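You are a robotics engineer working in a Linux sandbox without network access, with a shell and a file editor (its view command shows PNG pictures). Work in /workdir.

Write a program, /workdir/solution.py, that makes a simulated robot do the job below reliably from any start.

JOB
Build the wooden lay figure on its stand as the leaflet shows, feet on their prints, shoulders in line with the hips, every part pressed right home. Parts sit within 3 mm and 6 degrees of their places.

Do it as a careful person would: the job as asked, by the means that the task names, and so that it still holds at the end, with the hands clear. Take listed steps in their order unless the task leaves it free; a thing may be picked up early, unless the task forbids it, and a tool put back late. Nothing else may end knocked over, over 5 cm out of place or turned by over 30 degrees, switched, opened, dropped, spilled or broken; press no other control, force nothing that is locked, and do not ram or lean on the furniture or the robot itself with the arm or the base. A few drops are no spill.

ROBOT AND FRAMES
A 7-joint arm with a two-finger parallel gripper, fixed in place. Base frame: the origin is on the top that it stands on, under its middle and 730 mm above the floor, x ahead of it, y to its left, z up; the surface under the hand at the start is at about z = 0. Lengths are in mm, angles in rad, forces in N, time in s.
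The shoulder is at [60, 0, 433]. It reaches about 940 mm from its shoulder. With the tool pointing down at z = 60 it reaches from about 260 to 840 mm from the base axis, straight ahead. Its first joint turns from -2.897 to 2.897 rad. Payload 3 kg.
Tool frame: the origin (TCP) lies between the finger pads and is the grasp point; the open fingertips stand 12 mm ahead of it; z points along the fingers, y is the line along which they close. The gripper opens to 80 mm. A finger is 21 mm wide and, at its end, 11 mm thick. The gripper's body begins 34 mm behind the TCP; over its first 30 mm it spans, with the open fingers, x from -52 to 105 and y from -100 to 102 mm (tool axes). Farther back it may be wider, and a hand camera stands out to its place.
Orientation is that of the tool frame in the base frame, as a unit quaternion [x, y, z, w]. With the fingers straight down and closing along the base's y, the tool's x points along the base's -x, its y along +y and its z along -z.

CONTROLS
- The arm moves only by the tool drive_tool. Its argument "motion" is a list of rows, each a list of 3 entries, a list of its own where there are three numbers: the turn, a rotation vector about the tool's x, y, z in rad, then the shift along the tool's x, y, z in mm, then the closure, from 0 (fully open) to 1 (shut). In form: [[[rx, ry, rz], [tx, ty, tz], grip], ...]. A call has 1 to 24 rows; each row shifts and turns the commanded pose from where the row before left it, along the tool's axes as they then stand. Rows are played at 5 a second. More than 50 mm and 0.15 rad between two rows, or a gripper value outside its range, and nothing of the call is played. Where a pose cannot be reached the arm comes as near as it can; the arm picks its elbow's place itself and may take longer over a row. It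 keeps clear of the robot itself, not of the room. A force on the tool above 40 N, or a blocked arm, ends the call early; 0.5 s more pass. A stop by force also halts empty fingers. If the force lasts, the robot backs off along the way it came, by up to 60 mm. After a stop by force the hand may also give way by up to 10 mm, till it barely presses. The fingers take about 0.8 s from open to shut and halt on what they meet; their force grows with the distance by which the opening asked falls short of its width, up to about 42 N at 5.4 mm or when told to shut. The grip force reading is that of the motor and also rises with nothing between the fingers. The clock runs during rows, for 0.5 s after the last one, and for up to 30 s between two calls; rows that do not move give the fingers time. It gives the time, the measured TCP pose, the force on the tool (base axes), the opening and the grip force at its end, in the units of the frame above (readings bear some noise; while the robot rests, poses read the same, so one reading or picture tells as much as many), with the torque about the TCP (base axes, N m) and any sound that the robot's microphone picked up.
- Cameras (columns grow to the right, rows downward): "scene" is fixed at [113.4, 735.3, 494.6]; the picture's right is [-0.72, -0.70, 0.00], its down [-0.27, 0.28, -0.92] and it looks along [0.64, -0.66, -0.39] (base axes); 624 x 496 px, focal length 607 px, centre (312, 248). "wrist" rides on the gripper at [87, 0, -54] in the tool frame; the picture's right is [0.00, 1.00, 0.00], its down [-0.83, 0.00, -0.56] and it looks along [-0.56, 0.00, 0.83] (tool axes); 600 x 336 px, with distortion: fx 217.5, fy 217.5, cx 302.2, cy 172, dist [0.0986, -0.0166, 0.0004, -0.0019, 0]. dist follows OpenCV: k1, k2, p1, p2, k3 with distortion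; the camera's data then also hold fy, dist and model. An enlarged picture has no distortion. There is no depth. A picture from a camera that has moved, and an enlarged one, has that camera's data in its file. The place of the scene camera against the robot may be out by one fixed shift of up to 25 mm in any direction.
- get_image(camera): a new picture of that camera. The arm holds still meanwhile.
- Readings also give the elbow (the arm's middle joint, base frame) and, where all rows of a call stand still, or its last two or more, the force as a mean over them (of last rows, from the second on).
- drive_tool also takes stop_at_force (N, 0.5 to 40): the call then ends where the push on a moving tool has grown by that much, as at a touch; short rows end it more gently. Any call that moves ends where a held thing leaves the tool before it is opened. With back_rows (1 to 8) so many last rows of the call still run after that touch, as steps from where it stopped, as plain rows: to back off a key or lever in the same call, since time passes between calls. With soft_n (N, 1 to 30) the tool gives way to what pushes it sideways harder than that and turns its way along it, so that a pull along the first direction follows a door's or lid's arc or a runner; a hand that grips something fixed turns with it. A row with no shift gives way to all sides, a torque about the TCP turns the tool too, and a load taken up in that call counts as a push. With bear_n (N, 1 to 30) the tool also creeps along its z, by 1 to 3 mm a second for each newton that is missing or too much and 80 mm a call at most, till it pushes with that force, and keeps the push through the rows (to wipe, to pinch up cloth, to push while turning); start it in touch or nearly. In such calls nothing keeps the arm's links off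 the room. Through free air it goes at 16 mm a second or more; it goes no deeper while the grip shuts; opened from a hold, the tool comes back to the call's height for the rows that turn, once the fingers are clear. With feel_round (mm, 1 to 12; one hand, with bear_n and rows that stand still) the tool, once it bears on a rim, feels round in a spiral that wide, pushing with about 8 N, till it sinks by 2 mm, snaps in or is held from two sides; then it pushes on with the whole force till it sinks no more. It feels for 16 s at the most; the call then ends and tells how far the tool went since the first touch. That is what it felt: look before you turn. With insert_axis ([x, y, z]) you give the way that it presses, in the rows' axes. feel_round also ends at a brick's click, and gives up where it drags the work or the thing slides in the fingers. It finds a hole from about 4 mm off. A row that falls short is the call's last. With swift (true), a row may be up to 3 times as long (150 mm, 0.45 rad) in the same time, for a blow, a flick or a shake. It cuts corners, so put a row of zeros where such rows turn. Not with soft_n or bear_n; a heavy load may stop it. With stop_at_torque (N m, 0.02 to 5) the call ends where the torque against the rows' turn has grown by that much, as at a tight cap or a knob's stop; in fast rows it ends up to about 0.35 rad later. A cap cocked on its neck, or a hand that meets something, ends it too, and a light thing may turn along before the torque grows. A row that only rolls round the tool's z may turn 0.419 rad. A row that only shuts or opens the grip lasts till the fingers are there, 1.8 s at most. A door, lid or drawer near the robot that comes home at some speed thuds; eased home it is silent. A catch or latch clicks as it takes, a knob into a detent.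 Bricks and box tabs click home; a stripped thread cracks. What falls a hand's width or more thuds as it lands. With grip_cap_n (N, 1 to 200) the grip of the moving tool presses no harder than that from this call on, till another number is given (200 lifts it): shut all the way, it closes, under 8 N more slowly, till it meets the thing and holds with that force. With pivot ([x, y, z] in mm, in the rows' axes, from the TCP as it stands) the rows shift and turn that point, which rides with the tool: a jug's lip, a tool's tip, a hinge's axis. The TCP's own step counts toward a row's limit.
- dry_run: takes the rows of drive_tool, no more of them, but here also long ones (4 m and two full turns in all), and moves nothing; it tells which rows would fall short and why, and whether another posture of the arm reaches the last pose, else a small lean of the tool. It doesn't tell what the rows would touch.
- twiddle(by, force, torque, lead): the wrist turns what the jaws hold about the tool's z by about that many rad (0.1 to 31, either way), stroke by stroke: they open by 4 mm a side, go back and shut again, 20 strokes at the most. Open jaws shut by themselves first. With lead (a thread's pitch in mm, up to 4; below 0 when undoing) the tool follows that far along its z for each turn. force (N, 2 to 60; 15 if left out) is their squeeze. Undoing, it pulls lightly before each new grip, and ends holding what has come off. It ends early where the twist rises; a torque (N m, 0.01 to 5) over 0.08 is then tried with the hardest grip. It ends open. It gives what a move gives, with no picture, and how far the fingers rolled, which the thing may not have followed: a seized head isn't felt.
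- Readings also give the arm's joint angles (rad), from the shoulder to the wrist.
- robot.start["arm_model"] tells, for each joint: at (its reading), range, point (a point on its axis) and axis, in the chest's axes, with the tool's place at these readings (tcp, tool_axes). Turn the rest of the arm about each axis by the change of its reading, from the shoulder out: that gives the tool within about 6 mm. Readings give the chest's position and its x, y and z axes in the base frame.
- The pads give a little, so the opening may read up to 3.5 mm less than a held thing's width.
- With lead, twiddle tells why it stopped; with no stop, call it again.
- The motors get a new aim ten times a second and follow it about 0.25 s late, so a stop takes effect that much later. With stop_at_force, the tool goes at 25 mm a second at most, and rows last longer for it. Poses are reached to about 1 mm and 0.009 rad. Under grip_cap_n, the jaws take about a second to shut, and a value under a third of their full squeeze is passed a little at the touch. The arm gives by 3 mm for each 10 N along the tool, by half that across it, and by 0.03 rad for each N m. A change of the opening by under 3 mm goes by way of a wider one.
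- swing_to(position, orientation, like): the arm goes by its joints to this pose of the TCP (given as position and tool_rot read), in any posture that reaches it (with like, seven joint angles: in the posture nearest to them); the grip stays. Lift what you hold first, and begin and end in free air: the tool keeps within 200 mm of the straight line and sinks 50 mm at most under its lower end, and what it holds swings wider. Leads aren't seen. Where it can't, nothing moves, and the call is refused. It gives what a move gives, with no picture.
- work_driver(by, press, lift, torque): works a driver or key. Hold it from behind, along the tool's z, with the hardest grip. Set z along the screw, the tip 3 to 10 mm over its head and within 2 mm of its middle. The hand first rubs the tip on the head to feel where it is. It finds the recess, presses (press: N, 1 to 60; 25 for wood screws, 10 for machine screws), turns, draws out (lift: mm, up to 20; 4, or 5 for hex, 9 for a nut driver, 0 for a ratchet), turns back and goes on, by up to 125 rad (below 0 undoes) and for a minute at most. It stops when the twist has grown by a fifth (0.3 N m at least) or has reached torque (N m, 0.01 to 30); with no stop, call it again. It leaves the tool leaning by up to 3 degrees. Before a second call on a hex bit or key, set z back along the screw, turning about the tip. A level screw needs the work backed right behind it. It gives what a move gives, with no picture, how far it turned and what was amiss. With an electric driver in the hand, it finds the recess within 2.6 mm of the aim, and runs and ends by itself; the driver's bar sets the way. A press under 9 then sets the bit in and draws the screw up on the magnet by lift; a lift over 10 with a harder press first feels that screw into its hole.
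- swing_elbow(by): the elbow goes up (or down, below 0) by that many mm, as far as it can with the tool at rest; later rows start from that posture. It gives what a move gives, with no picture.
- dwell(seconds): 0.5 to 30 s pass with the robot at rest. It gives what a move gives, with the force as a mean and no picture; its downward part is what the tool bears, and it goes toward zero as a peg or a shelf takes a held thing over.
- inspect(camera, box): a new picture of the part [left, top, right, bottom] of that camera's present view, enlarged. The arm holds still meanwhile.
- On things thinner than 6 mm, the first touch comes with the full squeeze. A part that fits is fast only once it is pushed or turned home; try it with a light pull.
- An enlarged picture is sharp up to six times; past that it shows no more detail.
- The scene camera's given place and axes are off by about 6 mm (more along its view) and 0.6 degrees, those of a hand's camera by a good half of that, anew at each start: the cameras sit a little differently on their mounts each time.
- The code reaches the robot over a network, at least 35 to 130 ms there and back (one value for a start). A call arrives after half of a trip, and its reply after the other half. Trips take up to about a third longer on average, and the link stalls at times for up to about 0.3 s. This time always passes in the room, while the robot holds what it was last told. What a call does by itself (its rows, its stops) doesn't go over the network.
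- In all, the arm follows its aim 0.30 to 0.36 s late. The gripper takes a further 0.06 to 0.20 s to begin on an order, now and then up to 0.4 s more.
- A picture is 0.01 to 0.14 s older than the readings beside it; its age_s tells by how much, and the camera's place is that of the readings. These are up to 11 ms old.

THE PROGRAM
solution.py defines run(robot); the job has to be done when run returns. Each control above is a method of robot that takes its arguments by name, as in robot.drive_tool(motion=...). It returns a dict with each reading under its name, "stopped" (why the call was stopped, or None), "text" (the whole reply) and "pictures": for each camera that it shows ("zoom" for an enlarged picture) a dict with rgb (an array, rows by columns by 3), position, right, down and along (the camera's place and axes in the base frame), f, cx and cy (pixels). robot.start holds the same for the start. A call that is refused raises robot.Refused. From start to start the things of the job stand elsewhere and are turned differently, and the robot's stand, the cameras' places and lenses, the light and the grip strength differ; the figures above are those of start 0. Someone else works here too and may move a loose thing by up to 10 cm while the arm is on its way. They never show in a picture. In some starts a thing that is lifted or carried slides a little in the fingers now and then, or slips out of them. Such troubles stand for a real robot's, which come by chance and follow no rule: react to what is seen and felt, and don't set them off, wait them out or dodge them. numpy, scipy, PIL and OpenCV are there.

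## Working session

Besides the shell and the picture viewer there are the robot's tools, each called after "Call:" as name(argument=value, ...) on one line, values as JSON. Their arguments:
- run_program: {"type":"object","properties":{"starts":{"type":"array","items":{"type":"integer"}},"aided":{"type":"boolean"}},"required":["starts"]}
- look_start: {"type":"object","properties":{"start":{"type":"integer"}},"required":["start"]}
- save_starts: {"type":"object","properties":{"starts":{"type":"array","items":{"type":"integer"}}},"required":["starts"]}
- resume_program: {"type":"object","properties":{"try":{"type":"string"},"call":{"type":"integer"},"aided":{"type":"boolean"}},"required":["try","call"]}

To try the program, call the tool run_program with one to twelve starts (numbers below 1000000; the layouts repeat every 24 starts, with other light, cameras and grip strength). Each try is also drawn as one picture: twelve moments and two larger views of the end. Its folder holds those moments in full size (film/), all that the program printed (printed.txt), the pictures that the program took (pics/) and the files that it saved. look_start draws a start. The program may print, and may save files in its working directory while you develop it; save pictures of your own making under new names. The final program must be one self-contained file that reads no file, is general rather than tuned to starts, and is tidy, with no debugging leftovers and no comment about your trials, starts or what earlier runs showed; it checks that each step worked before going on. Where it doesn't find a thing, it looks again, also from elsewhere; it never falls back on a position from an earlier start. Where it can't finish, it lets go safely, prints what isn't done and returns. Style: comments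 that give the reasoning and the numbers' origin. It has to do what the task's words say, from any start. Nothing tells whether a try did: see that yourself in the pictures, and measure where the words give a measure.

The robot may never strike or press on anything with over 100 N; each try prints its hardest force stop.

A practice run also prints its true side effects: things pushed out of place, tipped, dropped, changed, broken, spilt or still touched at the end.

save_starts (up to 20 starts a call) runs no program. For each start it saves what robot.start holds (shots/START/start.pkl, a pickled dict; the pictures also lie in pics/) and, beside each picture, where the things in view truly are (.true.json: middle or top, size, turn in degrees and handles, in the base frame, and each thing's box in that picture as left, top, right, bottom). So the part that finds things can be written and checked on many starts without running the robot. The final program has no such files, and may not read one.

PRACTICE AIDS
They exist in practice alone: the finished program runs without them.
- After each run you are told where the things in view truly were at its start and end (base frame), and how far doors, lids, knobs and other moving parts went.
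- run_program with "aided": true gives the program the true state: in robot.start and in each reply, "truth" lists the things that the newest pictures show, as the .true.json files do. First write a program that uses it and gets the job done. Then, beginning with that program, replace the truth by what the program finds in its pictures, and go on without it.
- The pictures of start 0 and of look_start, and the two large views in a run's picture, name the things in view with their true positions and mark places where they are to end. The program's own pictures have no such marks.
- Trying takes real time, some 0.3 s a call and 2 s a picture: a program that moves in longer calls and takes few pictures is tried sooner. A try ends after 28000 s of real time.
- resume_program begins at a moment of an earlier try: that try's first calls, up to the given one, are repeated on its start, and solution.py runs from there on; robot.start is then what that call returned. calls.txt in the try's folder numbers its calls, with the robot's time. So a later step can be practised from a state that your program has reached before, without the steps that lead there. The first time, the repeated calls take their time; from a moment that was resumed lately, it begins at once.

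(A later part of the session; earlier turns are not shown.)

Call:
run_program(starts=[25,28,31,32,33,38,39,41], aided=true)

```text
start 25: the program ran to its end; ended at 64 s after 42 calls; force stops 0; side effects: none; picture: runs/013_start25/film.png
truly, at the start (base frame, mm): wooden pelvis middle [276.0, 198.0, 27.0], turned -125.0 degrees; wooden arm middle [380.0, 118.0, 73.0], turned -135.0 degrees; wooden arm middle [434.0, 172.0, 73.0], turned 45.0 degrees; wooden foot middle [656.0, 589.0, 23.0], turned 4.0 degrees; wooden shin middle [400.0, 426.0, 41.0], turned -18.0 degrees; wooden thigh middle [360.0, 365.0, 45.0], turned 32.0 degrees; wooden foot middle [441.0, 596.0, 8.0], turned -37.0 degrees; wooden shin middle [619.0, 525.0, 41.0], turned -145.0 degrees; wooden thigh middle [775.0, 445.0, 45.0], turned 166.0 degrees; waist ball middle [542.0, 204.0, 22.0], turned -19.0 degrees; wooden chest middle [310.0, 119.0, 35.0], turned -102.0 degrees; neck piece middle [351.0, 52.0, 21.0], turned -175.0 degrees; egg-shaped head middle [455.0, 440.0, 25.0], turned -176.0 degrees; figure stand middle [481.0, 339.0, 23.0], turned -135.0 degrees; lay figure work mat middle [474.0, 346.0, 59.0], turned -135.0 degrees
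truly, at the end (base frame, mm): wooden pelvis middle [276.0, 198.0, 27.0], turned -125.0 degrees; wooden arm middle [380.0, 118.0, 73.0], turned -135.0 degrees; wooden arm middle [434.0, 172.0, 73.0], turned 45.0 degrees; wooden foot middle [656.0, 589.0, 23.0], turned 4.0 degrees; wooden shin middle [400.0, 426.0, 41.0], turned -18.0 degrees; wooden thigh middle [360.0, 365.0, 45.0], turned 32.0 degrees; wooden foot middle [441.0, 596.0, 8.0], turned -37.0 degrees; wooden shin middle [619.0, 525.0, 41.0], turned -145.0 degrees; wooden thigh middle [775.0, 445.0, 45.0], turned 166.0 degrees; waist ball middle [542.0, 204.0, 22.0], turned -19.0 degrees; wooden chest middle [310.0, 119.0, 35.0], turned -102.0 degrees; neck piece middle [351.0, 52.0, 21.0], turned -175.0 degrees; egg-shaped head middle [455.0, 440.0, 25.0], turned -176.0 degrees; lay figure leaflet middle [675.0, 109.0, 133.0], turned -139.0 degrees; figure stand middle [481.0, 339.0, 23.0], turned -135.0 degrees; lay figure work mat middle [474.0, 346.0, 59.0], turned -135.0 degrees

start 28: the program ran to its end; ended at 63 s after 43 calls; force stops 0; side effects: none; picture: runs/013_start28/film.png
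truly, at the start (base frame, mm): wooden pelvis middle [407.0, 493.0, 27.0], turned 43.0 degrees; wooden arm middle [275.0, 275.0, 33.0], turned -121.0 degrees; wooden arm middle [292.0, 243.0, 73.0], turned 45.0 degrees; wooden foot middle [432.0, 741.0, 23.0], turned -62.0 degrees; wooden shin middle [481.0, 413.0, 41.0], turned 83.0 degrees; wooden thigh middle [234.0, 548.0, 45.0], turned -11.0 degrees; wooden foot middle [325.0, 609.0, 23.0], turned 0.0 degrees; wooden shin middle [538.0, 476.0, 41.0], turned -47.0 degrees; wooden thigh middle [518.0, 523.0, 45.0], turned 57.0 degrees; waist ball middle [35.0, 349.0, 22.0], turned 103.0 degrees; wooden chest middle [158.0, 361.0, 35.0], turned 146.0 degrees; neck piece middle [357.0, 220.0, 21.0], turned 70.0 degrees; egg-shaped head middle [421.0, 333.0, 25.0], turned 68.0 degrees; figure stand middle [339.0, 410.0, 23.0], turned -135.0 degrees; lay figure work mat middle [332.0, 417.0, 59.0], turned -135.0 degrees; lay figure leaflet middle [617.0, 257.0, 133.0], turned -141.0 degrees
truly, at the end (base frame, mm): wooden pelvis middle [407.0, 493.0, 27.0], turned 43.0 degrees; wooden arm middle [275.0, 275.0, 33.0], turned -121.0 degrees; wooden arm middle [292.0, 243.0, 73.0], turned 45.0 degrees; wooden foot middle [432.0, 741.0, 23.0], turned -62.0 degrees; wooden shin middle [481.0, 413.0, 41.0], turned 83.0 degrees; wooden thigh middle [234.0, 548.0, 45.0], turned -11.0 degrees; wooden foot middle [325.0, 609.0, 23.0], turned 0.0 degrees; wooden shin middle [538.0, 476.0, 41.0], turned -47.0 degrees; wooden thigh middle [518.0, 523.0, 45.0], turned 57.0 degrees; waist ball middle [35.0, 349.0, 22.0], turned 103.0 degrees; wooden chest middle [158.0, 361.0, 35.0], turned 146.0 degrees; neck piece middle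 [357.0, 220.0, 21.0], turned 70.0 degrees; egg-shaped head middle [421.0, 333.0, 25.0], turned 68.0 degrees; figure stand middle [339.0, 410.0, 23.0], turned -135.0 degrees; lay figure work mat middle [332.0, 417.0, 59.0], turned -135.0 degrees; lay figure leaflet middle [617.0, 257.0, 133.0], turned -141.0 degrees

start 31: the program ran to its end; ended at 68 s after 43 calls; force stops 0; side effects: none; picture: runs/013_start31/film.png
truly, at the start (base frame, mm): wooden pelvis middle [282.0, 95.0, 27.0], turned -12.0 degrees; wooden arm middle [352.0, 15.0, 73.0], turned -180.0 degrees; wooden arm middle [506.0, -6.0, 33.0], turned 158.0 degrees; wooden foot middle [623.0, 200.0, 23.0], turned -82.0 degrees; wooden shin middle [586.0, 263.0, 41.0], turned -127.0 degrees; wooden thigh middle [848.0, 55.0, 45.0], turned -136.0 degrees; wooden foot middle [873.0, 113.0, 23.0], turned 19.0 degrees; wooden shin middle [873.0, 235.0, 41.0], turned 57.0 degrees; wooden thigh middle [820.0, 140.0, 45.0], turned -20.0 degrees; waist ball middle [442.0, -34.0, 22.0], turned 133.0 degrees; wooden chest middle [591.0, -1.0, 35.0], turned -147.0 degrees; neck piece middle [473.0, 212.0, 21.0], turned -58.0 degrees; egg-shaped head middle [366.0, 56.0, 25.0], turned 110.0 degrees; figure stand middle [580.0, 100.0, 23.0], turned -180.0 degrees; lay figure work mat middle [580.0, 110.0, 59.0], turned -180.0 degrees
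truly, at the end (base frame, mm): wooden pelvis middle [282.0, 95.0, 27.0], turned -12.0 degrees; wooden arm middle [352.0, 15.0, 73.0], turned -180.0 degrees; wooden arm middle [506.0, -6.0, 33.0], turned 158.0 degrees; wooden foot middle [623.0, 200.0, 23.0], turned -82.0 degrees; wooden shin middle [586.0, 263.0, 41.0], turned -127.0 degrees; wooden thigh middle [848.0, 55.0, 45.0], turned -136.0 degrees; wooden foot middle [873.0, 113.0, 23.0], turned 19.0 degrees; wooden shin middle [873.0, 235.0, 41.0], turned 57.0 degrees; wooden thigh middle [820.0, 140.0, 45.0], turned -20.0 degrees; waist ball middle [442.0, -34.0, 22.0], turned 133.0 degrees; wooden chest middle [591.0, -1.0, 35.0], turned -147.0 degrees; neck piece middle [473.0, 212.0, 21.0], turned -58.0 degrees; egg-shaped head middle [366.0, 56.0, 25.0], turned 110.0 degrees; lay figure leaflet middle [577.0, -201.0, 133.0], turned 176.0 degrees; figure stand middle [580.0, 100.0, 23.0], turned -180.0 degrees; lay figure work mat middle [580.0, 110.0, 59.0], turned -180.0 degrees

start 32: the program ran to its end; ended at 63 s after 43 calls; force stops 0; side effects: none; picture: runs/013_start32/film.png
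truly, at the start (base frame, mm): wooden pelvis middle [686.0, 344.0, 23.0], turned 172.0 degrees; wooden arm middle [240.0, 128.0, 15.0], turned -25.0 degrees; wooden arm middle [378.0, 65.0, 73.0], turned 0.0 degrees; wooden foot middle [743.0, 349.0, 15.0], turned -178.0 degrees; wooden shin middle [686.0, 46.0, 41.0], turned 97.0 degrees; wooden thigh middle [749.0, 265.0, 45.0], turned -66.0 degrees; wooden foot middle [501.0, 351.0, 15.0], turned -28.0 degrees; wooden shin middle [368.0, 231.0, 41.0], turned 132.0 degrees; wooden thigh middle [830.0, 16.0, 45.0], turned -173.0 degrees; waist ball middle [567.0, 327.0, 22.0], turned -71.0 degrees; wooden chest middle [536.0, 255.0, 35.0], turned -58.0 degrees; neck piece middle [197.0, 104.0, 7.0], turned -96.0 degrees; egg-shaped head middle [426.0, 120.0, 25.0], turned -19.0 degrees; figure stand middle [530.0, 150.0, 23.0], turned -180.0 degrees; lay figure work mat middle [530.0, 160.0, 59.0], turned -180.0 degrees
truly, at the end (base frame, mm): wooden pelvis middle [686.0, 344.0, 23.0], turned 172.0 degrees; wooden arm middle [240.0, 128.0, 15.0], turned -25.0 degrees; wooden arm middle [378.0, 65.0, 73.0], turned 0.0 degrees; wooden foot middle [743.0, 349.0, 15.0], turned -178.0 degrees; wooden shin middle [686.0, 46.0, 41.0], turned 97.0 degrees; wooden thigh middle [749.0, 265.0, 45.0], turned -66.0 degrees; wooden foot middle [501.0, 351.0, 15.0], turned -28.0 degrees; wooden shin middle [368.0, 231.0, 41.0], turned 132.0 degrees; wooden thigh middle [830.0, 16.0, 45.0], turned -173.0 degrees; waist ball middle [567.0, 327.0, 22.0], turned -71.0 degrees; wooden chest middle [536.0, 255.0, 35.0], turned -58.0 degrees; neck piece middle [197.0, 104.0, 7.0], turned -96.0 degrees; egg-shaped head middle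 [426.0, 120.0, 25.0], turned -19.0 degrees; figure stand middle [530.0, 150.0, 23.0], turned -180.0 degrees; lay figure work mat middle [530.0, 160.0, 59.0], turned -180.0 degrees

start 33: the program ran to its end; ended at 66 s after 46 calls; force stops 0; side effects: none; picture: runs/013_start33/film.png
truly, at the start (base frame, mm): wooden pelvis middle [650.0, 396.0, 23.0], turned 16.0 degrees; wooden arm middle [252.0, 115.0, 73.0], turned -180.0 degrees; wooden arm middle [328.0, 115.0, 73.0], turned 0.0 degrees; wooden foot middle [740.0, 298.0, 23.0], turned 166.0 degrees; wooden shin middle [460.0, 347.0, 41.0], turned -12.0 degrees; wooden thigh middle [783.0, 240.0, 45.0], turned -179.0 degrees; wooden foot middle [595.0, 334.0, 23.0], turned 79.0 degrees; wooden shin middle [285.0, 238.0, 41.0], turned 34.0 degrees; wooden thigh middle [523.0, 366.0, 45.0], turned -71.0 degrees; waist ball middle [436.0, 296.0, 22.0], turned -130.0 degrees; wooden chest middle [634.0, 149.0, 35.0], turned 58.0 degrees; neck piece middle [483.0, 395.0, 7.0], turned -1.0 degrees; egg-shaped head middle [761.0, 185.0, 25.0], turned 19.0 degrees; lay figure leaflet middle [429.0, -109.0, 133.0], turned -170.0 degrees; figure stand middle [480.0, 200.0, 23.0], turned 180.0 degrees; lay figure work mat middle [480.0, 210.0, 59.0], turned -180.0 degrees
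truly, at the end (base frame, mm): wooden pelvis middle [650.0, 396.0, 23.0], turned 16.0 degrees; wooden arm middle [252.0, 115.0, 73.0], turned -180.0 degrees; wooden arm middle [328.0, 115.0, 73.0], turned 0.0 degrees; wooden foot middle [740.0, 298.0, 23.0], turned 166.0 degrees; wooden shin middle [460.0, 347.0, 41.0], turned -12.0 degrees; wooden thigh middle [783.0, 240.0, 45.0], turned -179.0 degrees; wooden foot middle [595.0, 334.0, 23.0], turned 79.0 degrees; wooden shin middle [285.0, 238.0, 41.0], turned 34.0 degrees; wooden thigh middle [523.0, 366.0, 45.0], turned -71.0 degrees; waist ball middle [436.0, 296.0, 22.0], turned -130.0 degrees; wooden chest middle [634.0, 149.0, 35.0], turned 58.0 degrees; neck piece middle [483.0, 395.0, 7.0], turned -1.0 degrees; egg-shaped head middle [761.0, 185.0, 25.0], turned 19.0 degrees; figure stand middle [480.0, 200.0, 23.0], turned 180.0 degrees; lay figure work mat middle [480.0, 210.0, 59.0], turned -180.0 degrees

start 38: the program ran to its end; ended at 57 s after 42 calls; force stops 0; side effects: none; picture: runs/013_start38/film.png
truly, at the start (base frame, mm): wooden pelvis middle [744.0, 29.0, 27.0], turned 93.0 degrees; wooden arm middle [352.0, -35.0, 73.0], turned -180.0 degrees; wooden arm middle [428.0, -35.0, 73.0], turned 0.0 degrees; wooden foot middle [702.0, -30.0, 23.0], turned 169.0 degrees; wooden shin middle [800.0, 30.0, 41.0], turned -46.0 degrees; wooden thigh middle [541.0, -77.0, 45.0], turned 52.0 degrees; wooden foot middle [481.0, 241.0, 20.0], turned 6.0 degrees; wooden shin middle [619.0, 197.0, 41.0], turned 163.0 degrees; wooden thigh middle [802.0, -57.0, 45.0], turned -87.0 degrees; waist ball middle [570.0, 152.0, 22.0], turned 134.0 degrees; wooden chest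 middle [240.0, 16.0, 16.0], turned 90.0 degrees; neck piece middle [364.0, 208.0, 21.0], turned -145.0 degrees; egg-shaped head middle [649.0, -90.0, 25.0], turned -153.0 degrees; figure stand middle [580.0, 50.0, 23.0], turned 180.0 degrees; lay figure work mat middle [580.0, 60.0, 59.0], turned -180.0 degrees
truly, at the end (base frame, mm): wooden pelvis middle [744.0, 29.0, 27.0], turned 93.0 degrees; wooden arm middle [352.0, -35.0, 73.0], turned -180.0 degrees; wooden arm middle [428.0, -35.0, 73.0], turned 0.0 degrees; wooden foot middle [702.0, -30.0, 23.0], turned 169.0 degrees; wooden shin middle [800.0, 30.0, 41.0], turned -46.0 degrees; wooden thigh middle [541.0, -77.0, 45.0], turned 52.0 degrees; wooden foot middle [481.0, 241.0, 20.0], turned 6.0 degrees; wooden shin middle [619.0, 197.0, 41.0], turned 163.0 degrees; wooden thigh middle [802.0, -57.0, 45.0], turned -87.0 degrees; waist ball middle [570.0, 152.0, 22.0], turned 134.0 degrees; wooden chest middle [240.0, 16.0, 16.0], turned 90.0 degrees; neck piece middle [364.0, 208.0, 21.0], turned -145.0 degrees; egg-shaped head middle [649.0, -90.0, 25.0], turned -153.0 degrees; figure stand middle [580.0, 50.0, 23.0], turned 180.0 degrees; lay figure work mat middle [580.0, 60.0, 59.0], turned -180.0 degrees; lay figure leaflet middle [698.0, -229.0, 133.0], turned -179.0 degrees

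start 39: the program ran to its end; ended at 68 s after 43 calls; force stops 0; side effects: none; picture: runs/013_start39/film.png
truly, at the start (base frame, mm): wooden pelvis middle [289.0, 556.0, 25.0], turned 83.0 degrees; wooden arm middle [238.0, 118.0, 73.0], turned -135.0 degrees; wooden arm middle [307.0, 200.0, 15.0], turned -92.0 degrees; wooden foot middle [187.0, 479.0, 15.0], turned 62.0 degrees; wooden shin middle [471.0, 445.0, 41.0], turned -124.0 degrees; wooden thigh middle [425.0, 653.0, 45.0], turned 144.0 degrees; wooden foot middle [591.0, 407.0, 23.0], turned 20.0 degrees; wooden shin middle [429.0, 418.0, 41.0], turned -29.0 degrees; wooden thigh middle [185.0, 358.0, 45.0], turned 164.0 degrees; waist ball middle [386.0, 222.0, 22.0], turned -147.0 degrees; wooden chest middle [96.0, 253.0, 35.0], turned 27.0 degrees; neck piece middle [223.0, 199.0, 21.0], turned -4.0 degrees; egg-shaped head middle [249.0, 265.0, 20.0], turned 85.0 degrees
truly, at the end (base frame, mm): wooden pelvis middle [289.0, 556.0, 25.0], turned 83.0 degrees; wooden arm middle [238.0, 118.0, 73.0], turned -135.0 degrees; wooden arm middle [307.0, 200.0, 15.0], turned -92.0 degrees; wooden foot middle [187.0, 479.0, 15.0], turned 62.0 degrees; wooden shin middle [471.0, 445.0, 41.0], turned -124.0 degrees; wooden thigh middle [425.0, 653.0, 45.0], turned 144.0 degrees; wooden foot middle [591.0, 407.0, 23.0], turned 20.0 degrees; wooden shin middle [429.0, 418.0, 41.0], turned -29.0 degrees; wooden thigh middle [185.0, 358.0, 45.0], turned 164.0 degrees; waist ball middle [386.0, 222.0, 22.0], turned -147.0 degrees; wooden chest middle [96.0, 253.0, 35.0], turned 27.0 degrees; neck piece middle [223.0, 199.0, 21.0], turned -4.0 degrees; egg-shaped head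 middle [249.0, 265.0, 20.0], turned 85.0 degrees; figure stand middle [339.0, 339.0, 23.0], turned -135.0 degrees; lay figure work mat middle [332.0, 346.0, 59.0], turned -135.0 degrees

start 41: the program ran to its end; ended at 71 s after 44 calls; force stops 0; side effects: none; picture: runs/013_start41/film.png
truly, at the start (base frame, mm): wooden pelvis middle [248.0, 161.0, 27.0], turned -156.0 degrees; wooden arm middle [401.0, 245.0, 15.0], turned -85.0 degrees; wooden arm middle [434.0, 172.0, 73.0], turned 45.0 degrees; wooden foot middle [611.0, 631.0, 23.0], turned -121.0 degrees; wooden shin middle [629.0, 285.0, 41.0], turned 19.0 degrees; wooden thigh middle [508.0, 218.0, 45.0], turned 122.0 degrees; wooden foot middle [349.0, 387.0, 23.0], turned -99.0 degrees; wooden shin middle [344.0, 293.0, 41.0], turned -132.0 degrees; wooden thigh middle [683.0, 522.0, 45.0], turned -163.0 degrees; waist ball middle [434.0, 49.0, 17.0], turned 42.0 degrees; wooden chest middle [579.0, 417.0, 35.0], turned 91.0 degrees; neck piece middle [448.0, 426.0, 21.0], turned 178.0 degrees; egg-shaped head middle [602.0, 479.0, 25.0], turned -139.0 degrees; lay figure leaflet middle [694.0, 160.0, 133.0], turned -136.0 degrees; figure stand middle [481.0, 339.0, 23.0], turned -135.0 degrees; lay figure work mat middle [474.0, 346.0, 59.0], turned -135.0 degrees
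truly, at the end (base frame, mm): wooden pelvis middle [248.0, 161.0, 27.0], turned -156.0 degrees; wooden arm middle [401.0, 245.0, 15.0], turned -85.0 degrees; wooden arm middle [434.0, 172.0, 73.0], turned 45.0 degrees; wooden foot middle [611.0, 631.0, 23.0], turned -121.0 degrees; wooden shin middle [629.0, 285.0, 41.0], turned 19.0 degrees; wooden thigh middle [508.0, 218.0, 45.0], turned 122.0 degrees; wooden foot middle [349.0, 387.0, 23.0], turned -99.0 degrees; wooden shin middle [344.0, 293.0, 41.0], turned -132.0 degrees; wooden thigh middle [683.0, 522.0, 45.0], turned -163.0 degrees; waist ball middle [434.0, 49.0, 17.0], turned 42.0 degrees; wooden chest middle [579.0, 417.0, 35.0], turned 91.0 degrees; neck piece middle [448.0, 426.0, 21.0], turned 178.0 degrees; egg-shaped head middle [602.0, 479.0, 25.0], turned -139.0 degrees; figure stand middle [481.0, 339.0, 23.0], turned -135.0 degrees; lay figure work mat middle [474.0, 346.0, 59.0], turned -135.0 degrees; lay figure leaflet middle [694.0, 160.0, 133.0], turned -136.0 degrees
```

```bash
cd /workdir; for d in runs/013*; do echo $d; grep -v '^$\|swing\|looks' $d/printed.txt | cut -c1-200 | head -12; done
```

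```text
runs/013_start25
stand [475.09 336.22  27.88][ 4.492e+01  0.000e+00 -1.000e-02]
bench [480.77 338.97  28.67][45.  0.  0.] mount [ 84.62  -1.29 -53.73][ 89.85   0.28 -34.43]
leaflet [674.36 110.21   1.68][40.54 -0.06 -0.09]
runs/013_start28
stand [341.11 409.97  27.82][ 4.537e+01 -1.000e-02 -1.000e-02]
bench [339.58 409.98  28.65][45.01  0.    0.  ] mount [ 84.7   -2.91 -53.75][ 90.28   0.46 -33.79]
leaflet [616.75 257.74   1.39][ 3.897e+01 -1.000e-02 -1.600e-01]
runs/013_start31
stand [579.46  95.57  28.17][ 0.32 -0.06 -0.01]
bench [579.83  99.76  29.1 ][0.11 0.   0.  ] mount [ 84.04  -0.15 -48.36][ 89.89   0.28 -34.25]
leaflet [ 576.79 -199.99    2.1 ][-4.68  0.05 -0.14]
runs/013_start32
stand [529.09 151.1   28.11][ 0.22 -0.04 -0.02]
bench [530.16 149.72  28.48][-0.06  0.    0.  ] mount [ 84.24  -0.99 -50.04][ 90.3   -0.36 -34.32]
leaflet [ 538.45 -161.97    1.69][ 3.68 -0.04 -0.19]
runs/013_start33
stand [477.11 198.2   27.83][-0.13  0.01  0.01]
bench [480.03 199.88  28.24][0. 0. 0.] mount [ 87.28  -2.56 -52.03][ 89.97  -0.14 -34.62]
leaflet [ 428.66 -107.99    1.19][10.06 -0.03 -0.06]
runs/013_start38
stand [577.25  50.47  27.88][ 0.11 -0.01 -0.01]
bench [579.91  49.68  28.78][-0.01  0.    0.  ] mount [ 86.38  -1.06 -54.19][ 90.05   0.15 -34.27]
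leaflet [ 697.82 -227.98    1.78][ 0.74  0.02 -0.11]
runs/013_start39
stand [336.32 337.29  27.94][ 4.499e+01  1.000e-02 -0.000e+00]
bench [339.51 339.27  28.31][45.02  0.    0.  ] mount [ 87.47   2.02 -56.19][ 89.95   0.15 -34.24]
leaflet [513.74  74.26   1.23][46.59  0.06 -0.19]
runs/013_start41
stand [478.72 332.86  27.84][ 4.508e+01  4.000e-02 -2.000e-02]
bench [481.   339.33  28.97][44.97  0.    0.  ] mount [ 85.04   1.14 -58.4 ][ 90.07   0.14 -34.09]
leaflet [692.94 160.2    1.88][ 4.38e+01 -2.00e-02 -2.30e-01]
```

```bash
cd /workdir && ls -la && wc -l src/*.py && cat src/a_geom.py src/b_shapes.py
```

```text
total 152
drwxr-xr-x 10 agent agent  4096 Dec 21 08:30 .
drwxr-xr-x 22 root  root   4096 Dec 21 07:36 ..
drwxr-xr-x  2 agent agent  4096 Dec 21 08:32 __pycache__
-rwxr-xr-x  1 agent agent   111 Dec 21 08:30 build.sh
-rw-r--r--  1 agent agent  5215 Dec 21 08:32 dev.py
drwxr-xr-x  2 agent agent  4096 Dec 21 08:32 exp
-rw-r--r--  1 agent agent   378 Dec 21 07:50 ml.py
-rw-r--r--  1 agent agent   749 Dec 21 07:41 mont.py
-rw-r--r--  1 agent agent   256 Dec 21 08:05 mount10.npy
-rw-r--r--  1 agent agent   256 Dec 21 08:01 mount9.npy
drwxr-xr-x  2 agent agent  4096 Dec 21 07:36 pics
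drwxr-xr-x 21 agent agent  4096 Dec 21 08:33 runs
drwxr-xr-x 26 agent agent  4096 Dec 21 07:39 shots
-rw-r--r--  1 agent agent 55792 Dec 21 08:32 solution.py
drwxr-xr-x  2 agent agent  4096 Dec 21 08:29 src
drwxr-xr-x  3 agent agent  4096 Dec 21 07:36 start0
-rw-r--r--  1 agent agent  2587 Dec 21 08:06 t_arm.py
-rw-r--r--  1 agent agent   590 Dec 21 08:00 t_bias.py
-rw-r--r--  1 agent agent  1120 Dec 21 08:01 t_cal.py
-rw-r--r--  1 agent agent  1331 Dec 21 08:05 t_cal2.py
-rw-r--r--  1 agent agent   969 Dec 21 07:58 t_prof.py
-rw-r--r--  1 agent agent   914 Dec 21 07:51 t_rect.py
-rw-r--r--  1 agent agent  2900 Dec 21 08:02 t_shape.py
drwxr-xr-x  2 agent agent  4096 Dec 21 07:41 v
  183 src/a_geom.py
  126 src/b_shapes.py
  178 src/c_fit.py
  160 src/d_robot.py
  141 src/e_space.py
   68 src/f_find.py
  171 src/h_world.py
 1027 total
from functools import cached_property

import cv2
import numpy as np
from scipy import ndimage
from scipy.optimize import linear_sum_assignment
from scipy.spatial import cKDTree
from scipy.spatial.transform import Rotation

# ---------------------------------------------------------------------------
# Poses: 4 x 4 matrices, mm and rad.
# ---------------------------------------------------------------------------
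EX, EY, EZ = np.eye(3)


def pose(rot=np.eye(3), at=(0, 0, 0)):
    m = np.zeros((*np.shape(rot)[:-2], 4, 4))
    m[..., :3, :3], m[..., :3, 3], m[..., 3, 3] = rot, at, 1
    return m


def shift(x, y, z):
    return pose(at=(x, y, z))


def turn(vector):
    return pose(Rotation.from_rotvec(vector).as_matrix())


def rotvec(rot):
    return Rotation.from_matrix(rot[..., :3, :3]).as_rotvec()


def inv(m):
    return np.linalg.inv(m)


def apply(m, points):
    return np.asarray(points) @ m[:3, :3].T + m[:3, 3]


def norm(v):
    return np.linalg.norm(v, axis=-1)


def unit(v):
    return v / (norm(v)[..., None] + 1e-12)


def step(six):
    """The pose for a small shift (first three) and turn (last three)."""
    return shift(*six[:3]) @ turn(six[3:])


def unstep(m):
    return np.r_[m[:3, 3], rotvec(m)]


def angle_between(a, b):
    return np.arccos(np.clip(unit(a) @ unit(b), -1, 1))


def swing(a, b):
    """The shortest turn that takes direction a to direction b."""
    axis = np.cross(a, b)
    return turn(unit(axis if norm(axis) > 1e-9 else np.cross(a, [.6, .8, 0])) * angle_between(a, b))


def heading(m):
    return np.arctan2(m[1, 0], m[0, 0])


def circle(n):
    return np.arange(n) * 2 * np.pi / n


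# ---------------------------------------------------------------------------
# Shapes: stacks of convex rings ("lofts"), with their edges ready to be
# compared with pictures.
# ---------------------------------------------------------------------------
LIGHT, DARK, STEEL, MARK = range(4)  # pale wood, stained wood, metal, flat paint or hole
SIDES = 24


def lathe(profile, stuff, where=np.eye(4)):
    """Rings round z from rows of (z, radius) or (z, x radius, y radius)."""
    a = circle(SIDES)
    rings = [np.c_[row[1] * np.cos(a), row[-1] * np.sin(a), np.full(SIDES, row[0])] for row in profile]
    return apply(where, rings), stuff


def prism(outline, z0, z1, stuff, where=np.eye(4)):
    return apply(where, [np.c_[outline, np.full(len(outline), z)] for z in (z0, z1)]), stuff


def box(low, high, stuff=STEEL, where=np.eye(4)):
    corners = [(low[0], low[1]), (high[0], low[1]), (high[0], high[1]), (low[0], high[1])]
    return prism(corners, low[2], high[2], stuff, where)


def ball(centre, radius, stuff):
    a = np.radians([-80, -60, -40, -20, 0, 20, 40, 60, 80])
    return lathe(np.c_[radius * np.sin(a), radius * np.cos(a)], stuff, shift(*centre))


def thin(points, gap):
    return points[np.unique(np.floor(points / gap), axis=0, return_index=True)[1]]


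def surface(rings, gap):
    """Points all over a loft, at most `gap` mm apart."""
    grid = np.concatenate([0 * rings[:1] + rings[0].mean(0), rings, 0 * rings[:1] + rings[-1].mean(0)])
    grid = np.concatenate([grid, grid[:, :1]], 1)
    for _ in range(2):
        grid = np.concatenate([np.linspace(a, b, int(norm(b - a).max() / gap) + 2)
                               for a, b in zip(grid[:-1], grid[1:])]).swapaxes(0, 1)
    return grid.reshape(-1, 3)


class Shape:
    """Edge samples (every `gap` mm), convex blocks and points on the skin of a list of lofts."""

    def __init__(self, lofts, gap=0.8):
        samples, self.lofts, self.planes, self.blocks = [], lofts, [], []
        for rings, stuff in lofts:
            after = np.roll(rings, -1, 1)
            faces = unit(np.cross(after[1:] - rings[:-1], rings[1:] - after[:-1]))
            caps = unit(np.cross(rings, after).sum(1))
            walls = np.concatenate([-caps[:1, None] + 0 * rings[:1], faces, caps[-1:, None] + 0 * rings[:1]])
            for edges in ((rings, after, walls[:-1], walls[1:]),
                          (rings[:-1], rings[1:], np.roll(faces, 1, 1), faces)):
                a, b, left, right = (e.reshape(-1, 3) for e in edges)
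                count = np.maximum(1, np.round(norm(b - a) / gap)).astype(int)
                k = np.repeat(np.arange(len(a)), count)
                part = (np.arange(len(k)) - (np.cumsum(count) - count)[k] + 0.5) / count[k]
                samples.append(np.c_[a[k] + part[:, None] * (b - a)[k], unit(b - a)[k], left[k], right[k],
                                     (norm(b - a) / count)[k], np.full(len(k), stuff)])
            for i in range(len(faces) if stuff != MARK else 0):
                block = rings[i:i + 2].reshape(-1, 3)
                normals = np.r_[np.resize(faces[i], (SIDES, 3)), [-caps[i], caps[i + 1]]]
                # Outer faces are set in a little, so that a shape doesn't hide its own outline.
                inset = np.r_[np.full(SIDES, 0.12), 0.12 * (i == 0), 0.12 * (i == len(faces) - 1)]
                self.planes.append(np.c_[normals, inset - (normals @ block.T).max(1)])
                self.blocks.append((block, stuff))
        samples = np.concatenate(samples)
        self.points, self.tangents, self.left, self.right = (samples[:, i:i + 3] for i in (0, 3, 6, 9))
        self.lengths, self.stuff = samples[:, 12], samples[:, 13].astype(int)
        self.sharp = (self.left * self.right).sum(1) < 0.75
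        self.planes = np.array(self.planes, np.float32)
        self.hearts = np.array([b.mean(0) for b, _ in self.blocks])
        self.spans = np.array([norm(b - b.mean(0)).max() for b, _ in self.blocks])
        self.centre = (self.points.min(0) + self.points.max(0)) / 2
        self.radius = norm(self.points - self.centre).max()
        self.skin = thin(np.concatenate([surface(rings, 2 * gap) for rings, _ in lofts]), 2.5 * gap)

    def hides(self, eye, points):
        """Which points lie behind or inside the shape, seen from `eye` (all in its own frame)."""
        rays = unit(points - eye)
        aside = norm(np.cross(rays[:, None], self.hearts - eye))
        i, k = np.nonzero(aside < self.spans)
        planes = self.planes[k]
        a = planes[:, :, :3] @ eye.astype(np.float32) + planes[:, :, 3]
        b = (planes[:, :, :3] @ points[i, :, None].astype(np.float32))[:, :, 0] + planes[:, :, 3]
        t = a / np.where(a == b, 1e-9, a - b)
        hit = np.where(a > b, t, 0).max(1, initial=0) < np.where(a > b, 1, t).min(1, initial=1)
        return np.bincount(i[hit], minlength=len(points)) > 0

    def inside(self, points, margin=0.0):
        """Which points lie in the shape or within about `margin` of it."""
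        i, k = np.nonzero(norm(points[:, None] - self.hearts) < self.spans + margin)
        depth = (self.planes[k, :, :3] @ points[i, :, None].astype(np.float32))[:, :, 0] + self.planes[k, :, 3]
        return np.bincount(i[depth.max(1, initial=-1e9) < margin], minlength=len(points)) > 0

    def outline(self, eye, most):
        """Up to `most` visible edge samples, and for each whether it is an outline or only a crease."""
        sight = eye - self.points
        left, right = (self.left * sight).sum(1) > 0, (self.right * sight).sum(1) > 0
        rim = left != right
        k = np.flatnonzero(rim | (self.sharp & left & right))
        seen = np.cumsum(self.lengths[k] * norm(np.cross(self.tangents[k], unit(sight[k]))))
        k = np.unique(k[np.searchsorted(seen, (np.arange(most) + 0.5) * seen[-1] / most)])
        k = k[~self.hides(eye, self.points[k])]
        return k, rim[k]


# ---------------------------------------------------------------------------
# The kit. Sizes were measured in enlarged pictures of the parts. Each part's
# origin is the mouth of its bore (an arm's: the root of its peg), z is up as
# it sits in the figure, y is the figure's front.
# ---------------------------------------------------------------------------
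PIN_LENGTH = 10.0
PEG_LENGTH = 15.8
LEG_X = 14.4       # the stand's pins and the pelvis' bores, to either side of the middle
SHOULDER_X = 17.9  # the slots in the chest and in the rack, likewise
MAT_THICKNESS = 8.0
STAND_HEIGHT = 20.0


def pin(z, x=0.0):
    return lathe([(0, 2.47), (7.5, 2.47), (9, 2.03), (PIN_LENGTH, 1.2)], STEEL, shift(x, 0, z))


def oblong(a, b):
    return np.array([(-a, -b), (a, -b), (a, b), (-a, b)])


def bore(x=0.0):
    return lathe([(-0.05, 2.8), (0, 2.8)], MARK, shift(x, 0, 0))


def slots(z):
    return [prism(oblong(4.2, 2.3), z, z + 0.05, MARK, shift(s * SHOULDER_X, 0, 0)) for s in (-1, 1)]


def limb(a, b, profile):
    """A turned piece from a to b; the profile's heights are shares of that length."""
    span = np.subtract(b, a)
    return lathe([(row[0] * norm(span), *row[1:]) for row in profile], LIGHT, shift(*a) @ swing(EZ, span))


def toe(sections):
    """The front of a foot, from rows of (y, half width, underside, top)."""
    a = circle(SIDES)
    return np.array([np.c_[w * np.sin(a), np.full(SIDES, y), (high + low + (high - low) * np.cos(a)) / 2]
                     for y, w, low, high in sections]), LIGHT


def footprint(x):
    a = np.linspace(0, np.pi, 11)
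    end = 9.62 * np.c_[np.cos(a), np.sin(a)]
    return prism(np.r_[end + [x, 18.92], [x, -2.58] - end], 0, 0.05, MARK)


SHOULDER, ELBOW, WRIST, FINGERS = np.array([(19.4, 0, -2.0), (40.8, 0, -42.9), (22.9, 0, -75.6), (14.7, 0, -95.0)])
SHAPES = {name: Shape(lofts) for name, lofts in {
    "foot": [lathe([(0, 8.05), (10.8, 8.05), (13, 6.45)], LIGHT),
             lathe([(13, 5.4), (16.4, 7.55), (20, 6.35)], LIGHT), pin(20), bore(),
             toe([(6, 6, 0.3, 11), (12, 7.95, 0.2, 10.1), (18, 8.15, 0.2, 8.3), (23, 7.5, 0.2, 6.6),
                  (27, 5, 0.5, 4.3), (28, 2.7, 0.8, 3.1)])],
    "shin": [lathe([(0, 6.5), (12, 6.8), (24, 7.9), (36, 9.05), (44, 8.85), (52, 8.1), (56, 7)], LIGHT),
             pin(56), bore()],
    "thigh": [lathe([(0, 6), (2.5, 7.35), (6, 8.1), (9.5, 7.8), (12, 6.75)], DARK), pin(64), bore(),
              lathe([(12, 7.45), (24, 9.2), (36, 10.3), (48, 11.4), (56, 11.15), (61, 9.8), (64, 7.8)], LIGHT)],
    "pelvis": [lathe([(0, 24.6, 13.4), (1.5, 26, 15.2), (10, 26.1, 16.4), (19, 22.5, 15), (26.5, 18.5, 13.2),
                      (28, 16.5, 12.3)], LIGHT), pin(28), bore(-LEG_X), bore(LEG_X)],
    "waist": [lathe([(0, 9.45), (4, 12.1), (8.5, 12.9), (13, 12.15), (17, 9.5)], DARK), pin(17), bore()],
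    "chest": [lathe([(0, 15, 11), (1.5, 16.2, 12.8), (10, 19, 14.4), (23, 24, 16.9), (32, 26.7, 16.6),
                     (42, 27.4, 13.7), (44, 25.8, 12)], LIGHT), pin(44), bore(), *slots(44)],
    "neck": [lathe([(0, 7.4), (3, 7.25), (8, 6.6), (13, 6.7), (16, 6.5)], DARK), pin(16), bore()],
    "head": [lathe([(0, 5.85), (3, 8.2), (8, 10.2), (14, 11.85), (20, 12.65), (25, 11.85), (29, 10), (32, 6.85),
                    (34, 2)], LIGHT), bore()],
    "arm": [ball(SHOULDER, 8.8, DARK), ball(ELBOW, 6.55, DARK), ball(WRIST, 4.6, DARK),
            limb(SHOULDER, ELBOW, [(0.1, 5.85), (0.35, 7.7), (0.6, 7), (0.92, 5.9)]),
            limb(ELBOW, WRIST, [(0.08, 5.3), (0.35, 6.5), (0.6, 5.65), (0.94, 4.2)]),
            limb(WRIST, FINGERS, [(0.15, 3.6, 3.6), (0.45, 3.7, 4.5), (1, 2.5, 2.5)]),
            box((-4.6, -3.35, 0), (12, 3.35, 3.7)),
            (np.array([np.c_[oblong(a, b), [z] * 4] for z, a, b in
                       ((-PEG_LENGTH, 2.8, 1.0), (-13.4, 3.85, 2), (0, 3.85, 2))]), STEEL)],
}.items()}
HEIGHT = {"foot": 20, "shin": 56, "thigh": 64, "pelvis": 28, "waist": 17, "chest": 44, "neck": 16, "head": 34}

# The stand, the mat and the rack for the arms are one piece, the bench. Its origin is the middle of the stand's top.
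MAT_LEVEL = -STAND_HEIGHT
TABLE_LEVEL = MAT_LEVEL - MAT_THICKNESS
MAT_LOW, MAT_HIGH = np.array([-310, -160]), np.array([310, 180])
RACK_TOP = shift(-190, -85, MAT_LEVEL + 109.3)
PRINTS = Shape([footprint(-LEG_X), footprint(LEG_X), pin(0, -LEG_X), pin(0, LEG_X)])
DISC = Shape([lathe([(MAT_LEVEL, 60), (-6, 60), (0, 54)], DARK)], gap=1.5)
MAT = Shape([box((*MAT_LOW, TABLE_LEVEL), (*MAT_HIGH, MAT_LEVEL))], gap=4)
RACK = Shape([box(low, high, where=RACK_TOP) for low, high in (
    ((-26.2, -8, -19), (26.2, 8, 0)), ((-8, -7.5, -104.3), (8, 7.5, -19)), ((-25, -15, -109.3), (25, 15, -104.3)))],
    gap=1.2)

# The leaflet leans back by 30 degrees; its origin is the middle of its lower edge. Its two darkest drawings
# (middle x and z, half width and height) serve as landmarks.
LEAFLET_LEAN = turn([np.radians(30), 0, 0])
DRAWINGS = [(-150, 45, 35, 35), (150, 218, 45, 20)]
LEAFLET = Shape([box((-210, -2, 0), (210, 0, 304), where=LEAFLET_LEAN)] + [
    lathe([(0, a, b), (0.05, a, b)], MARK, LEAFLET_LEAN @ shift(x, 0, z) @ swing(EZ, EY))
    for x, z, a, b in DRAWINGS], gap=4)

# The robot's own foot plate, the drum under it and the column on it, in the base frame.
PLATE = Shape([box((-50, -208, 58), (151, 208, 100)), lathe([(0, 125), (58, 125)], STEEL),
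               lathe([(100, 80), (240, 65), (400, 65)], STEEL, shift(60, 0, 0))], gap=3)

# ---------------------------------------------------------------------------
# The hand, in the tool frame, measured in the scene camera's pictures.
# ---------------------------------------------------------------------------
GROOVE = 2.5  # where the two V grooves of a pad cross, along z
HALF_TURN = turn([0, 0, np.pi])
# Boxes (low corner, high corner). A finger is given for y > 0, with its pad's face at y = 0.
FINGER_BOXES = np.array([((-9.8, 0, -7.5), (9.8, 15, 9.5)),     # the pad
                         ((-7, 0, 9.5), (7, 15, 12.3)),         # its tip, between the cut corners
                         ((-10.5, 6.5, -14), (10.5, 21, -7.5)),  # the slant
                         ((-11, 10, -36), (11, 26, -14))])
PALM_BOXES = np.array([((-21, -101, -105), (21, 103, -33)),     # the body
                       ((-53, -18, -87), (-21, 18, -45)),       # the plug opposite the camera
                       ((72, -15, -88), (110, 15, -48)),        # the camera
                       ((21, -8, -98), (80, 8, -66)),           # its rod
                       ((-34, -95, -145), (34, 103, -105)),     # buttons and cable of the last link
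                       ((-46, -46, -250), (46, 46, -96))])      # the last link
FINGER = Shape([box(*b) for b in FINGER_BOXES + [[-0.3], [0.3]]], gap=4)
PALM = Shape([box(*b) for b in PALM_BOXES], gap=20)


def hand_blockers(view):
    """The parts of the hand that may hide things in a view, each with its pose."""
    fingers = [(FINGER, view.tool @ side @ shift(0, view.opening / 2, 0)) for side in (np.eye(4), HALF_TURN)]
    return fingers + ([] if view.name == "wrist" else [(PALM, view.tool)])
```

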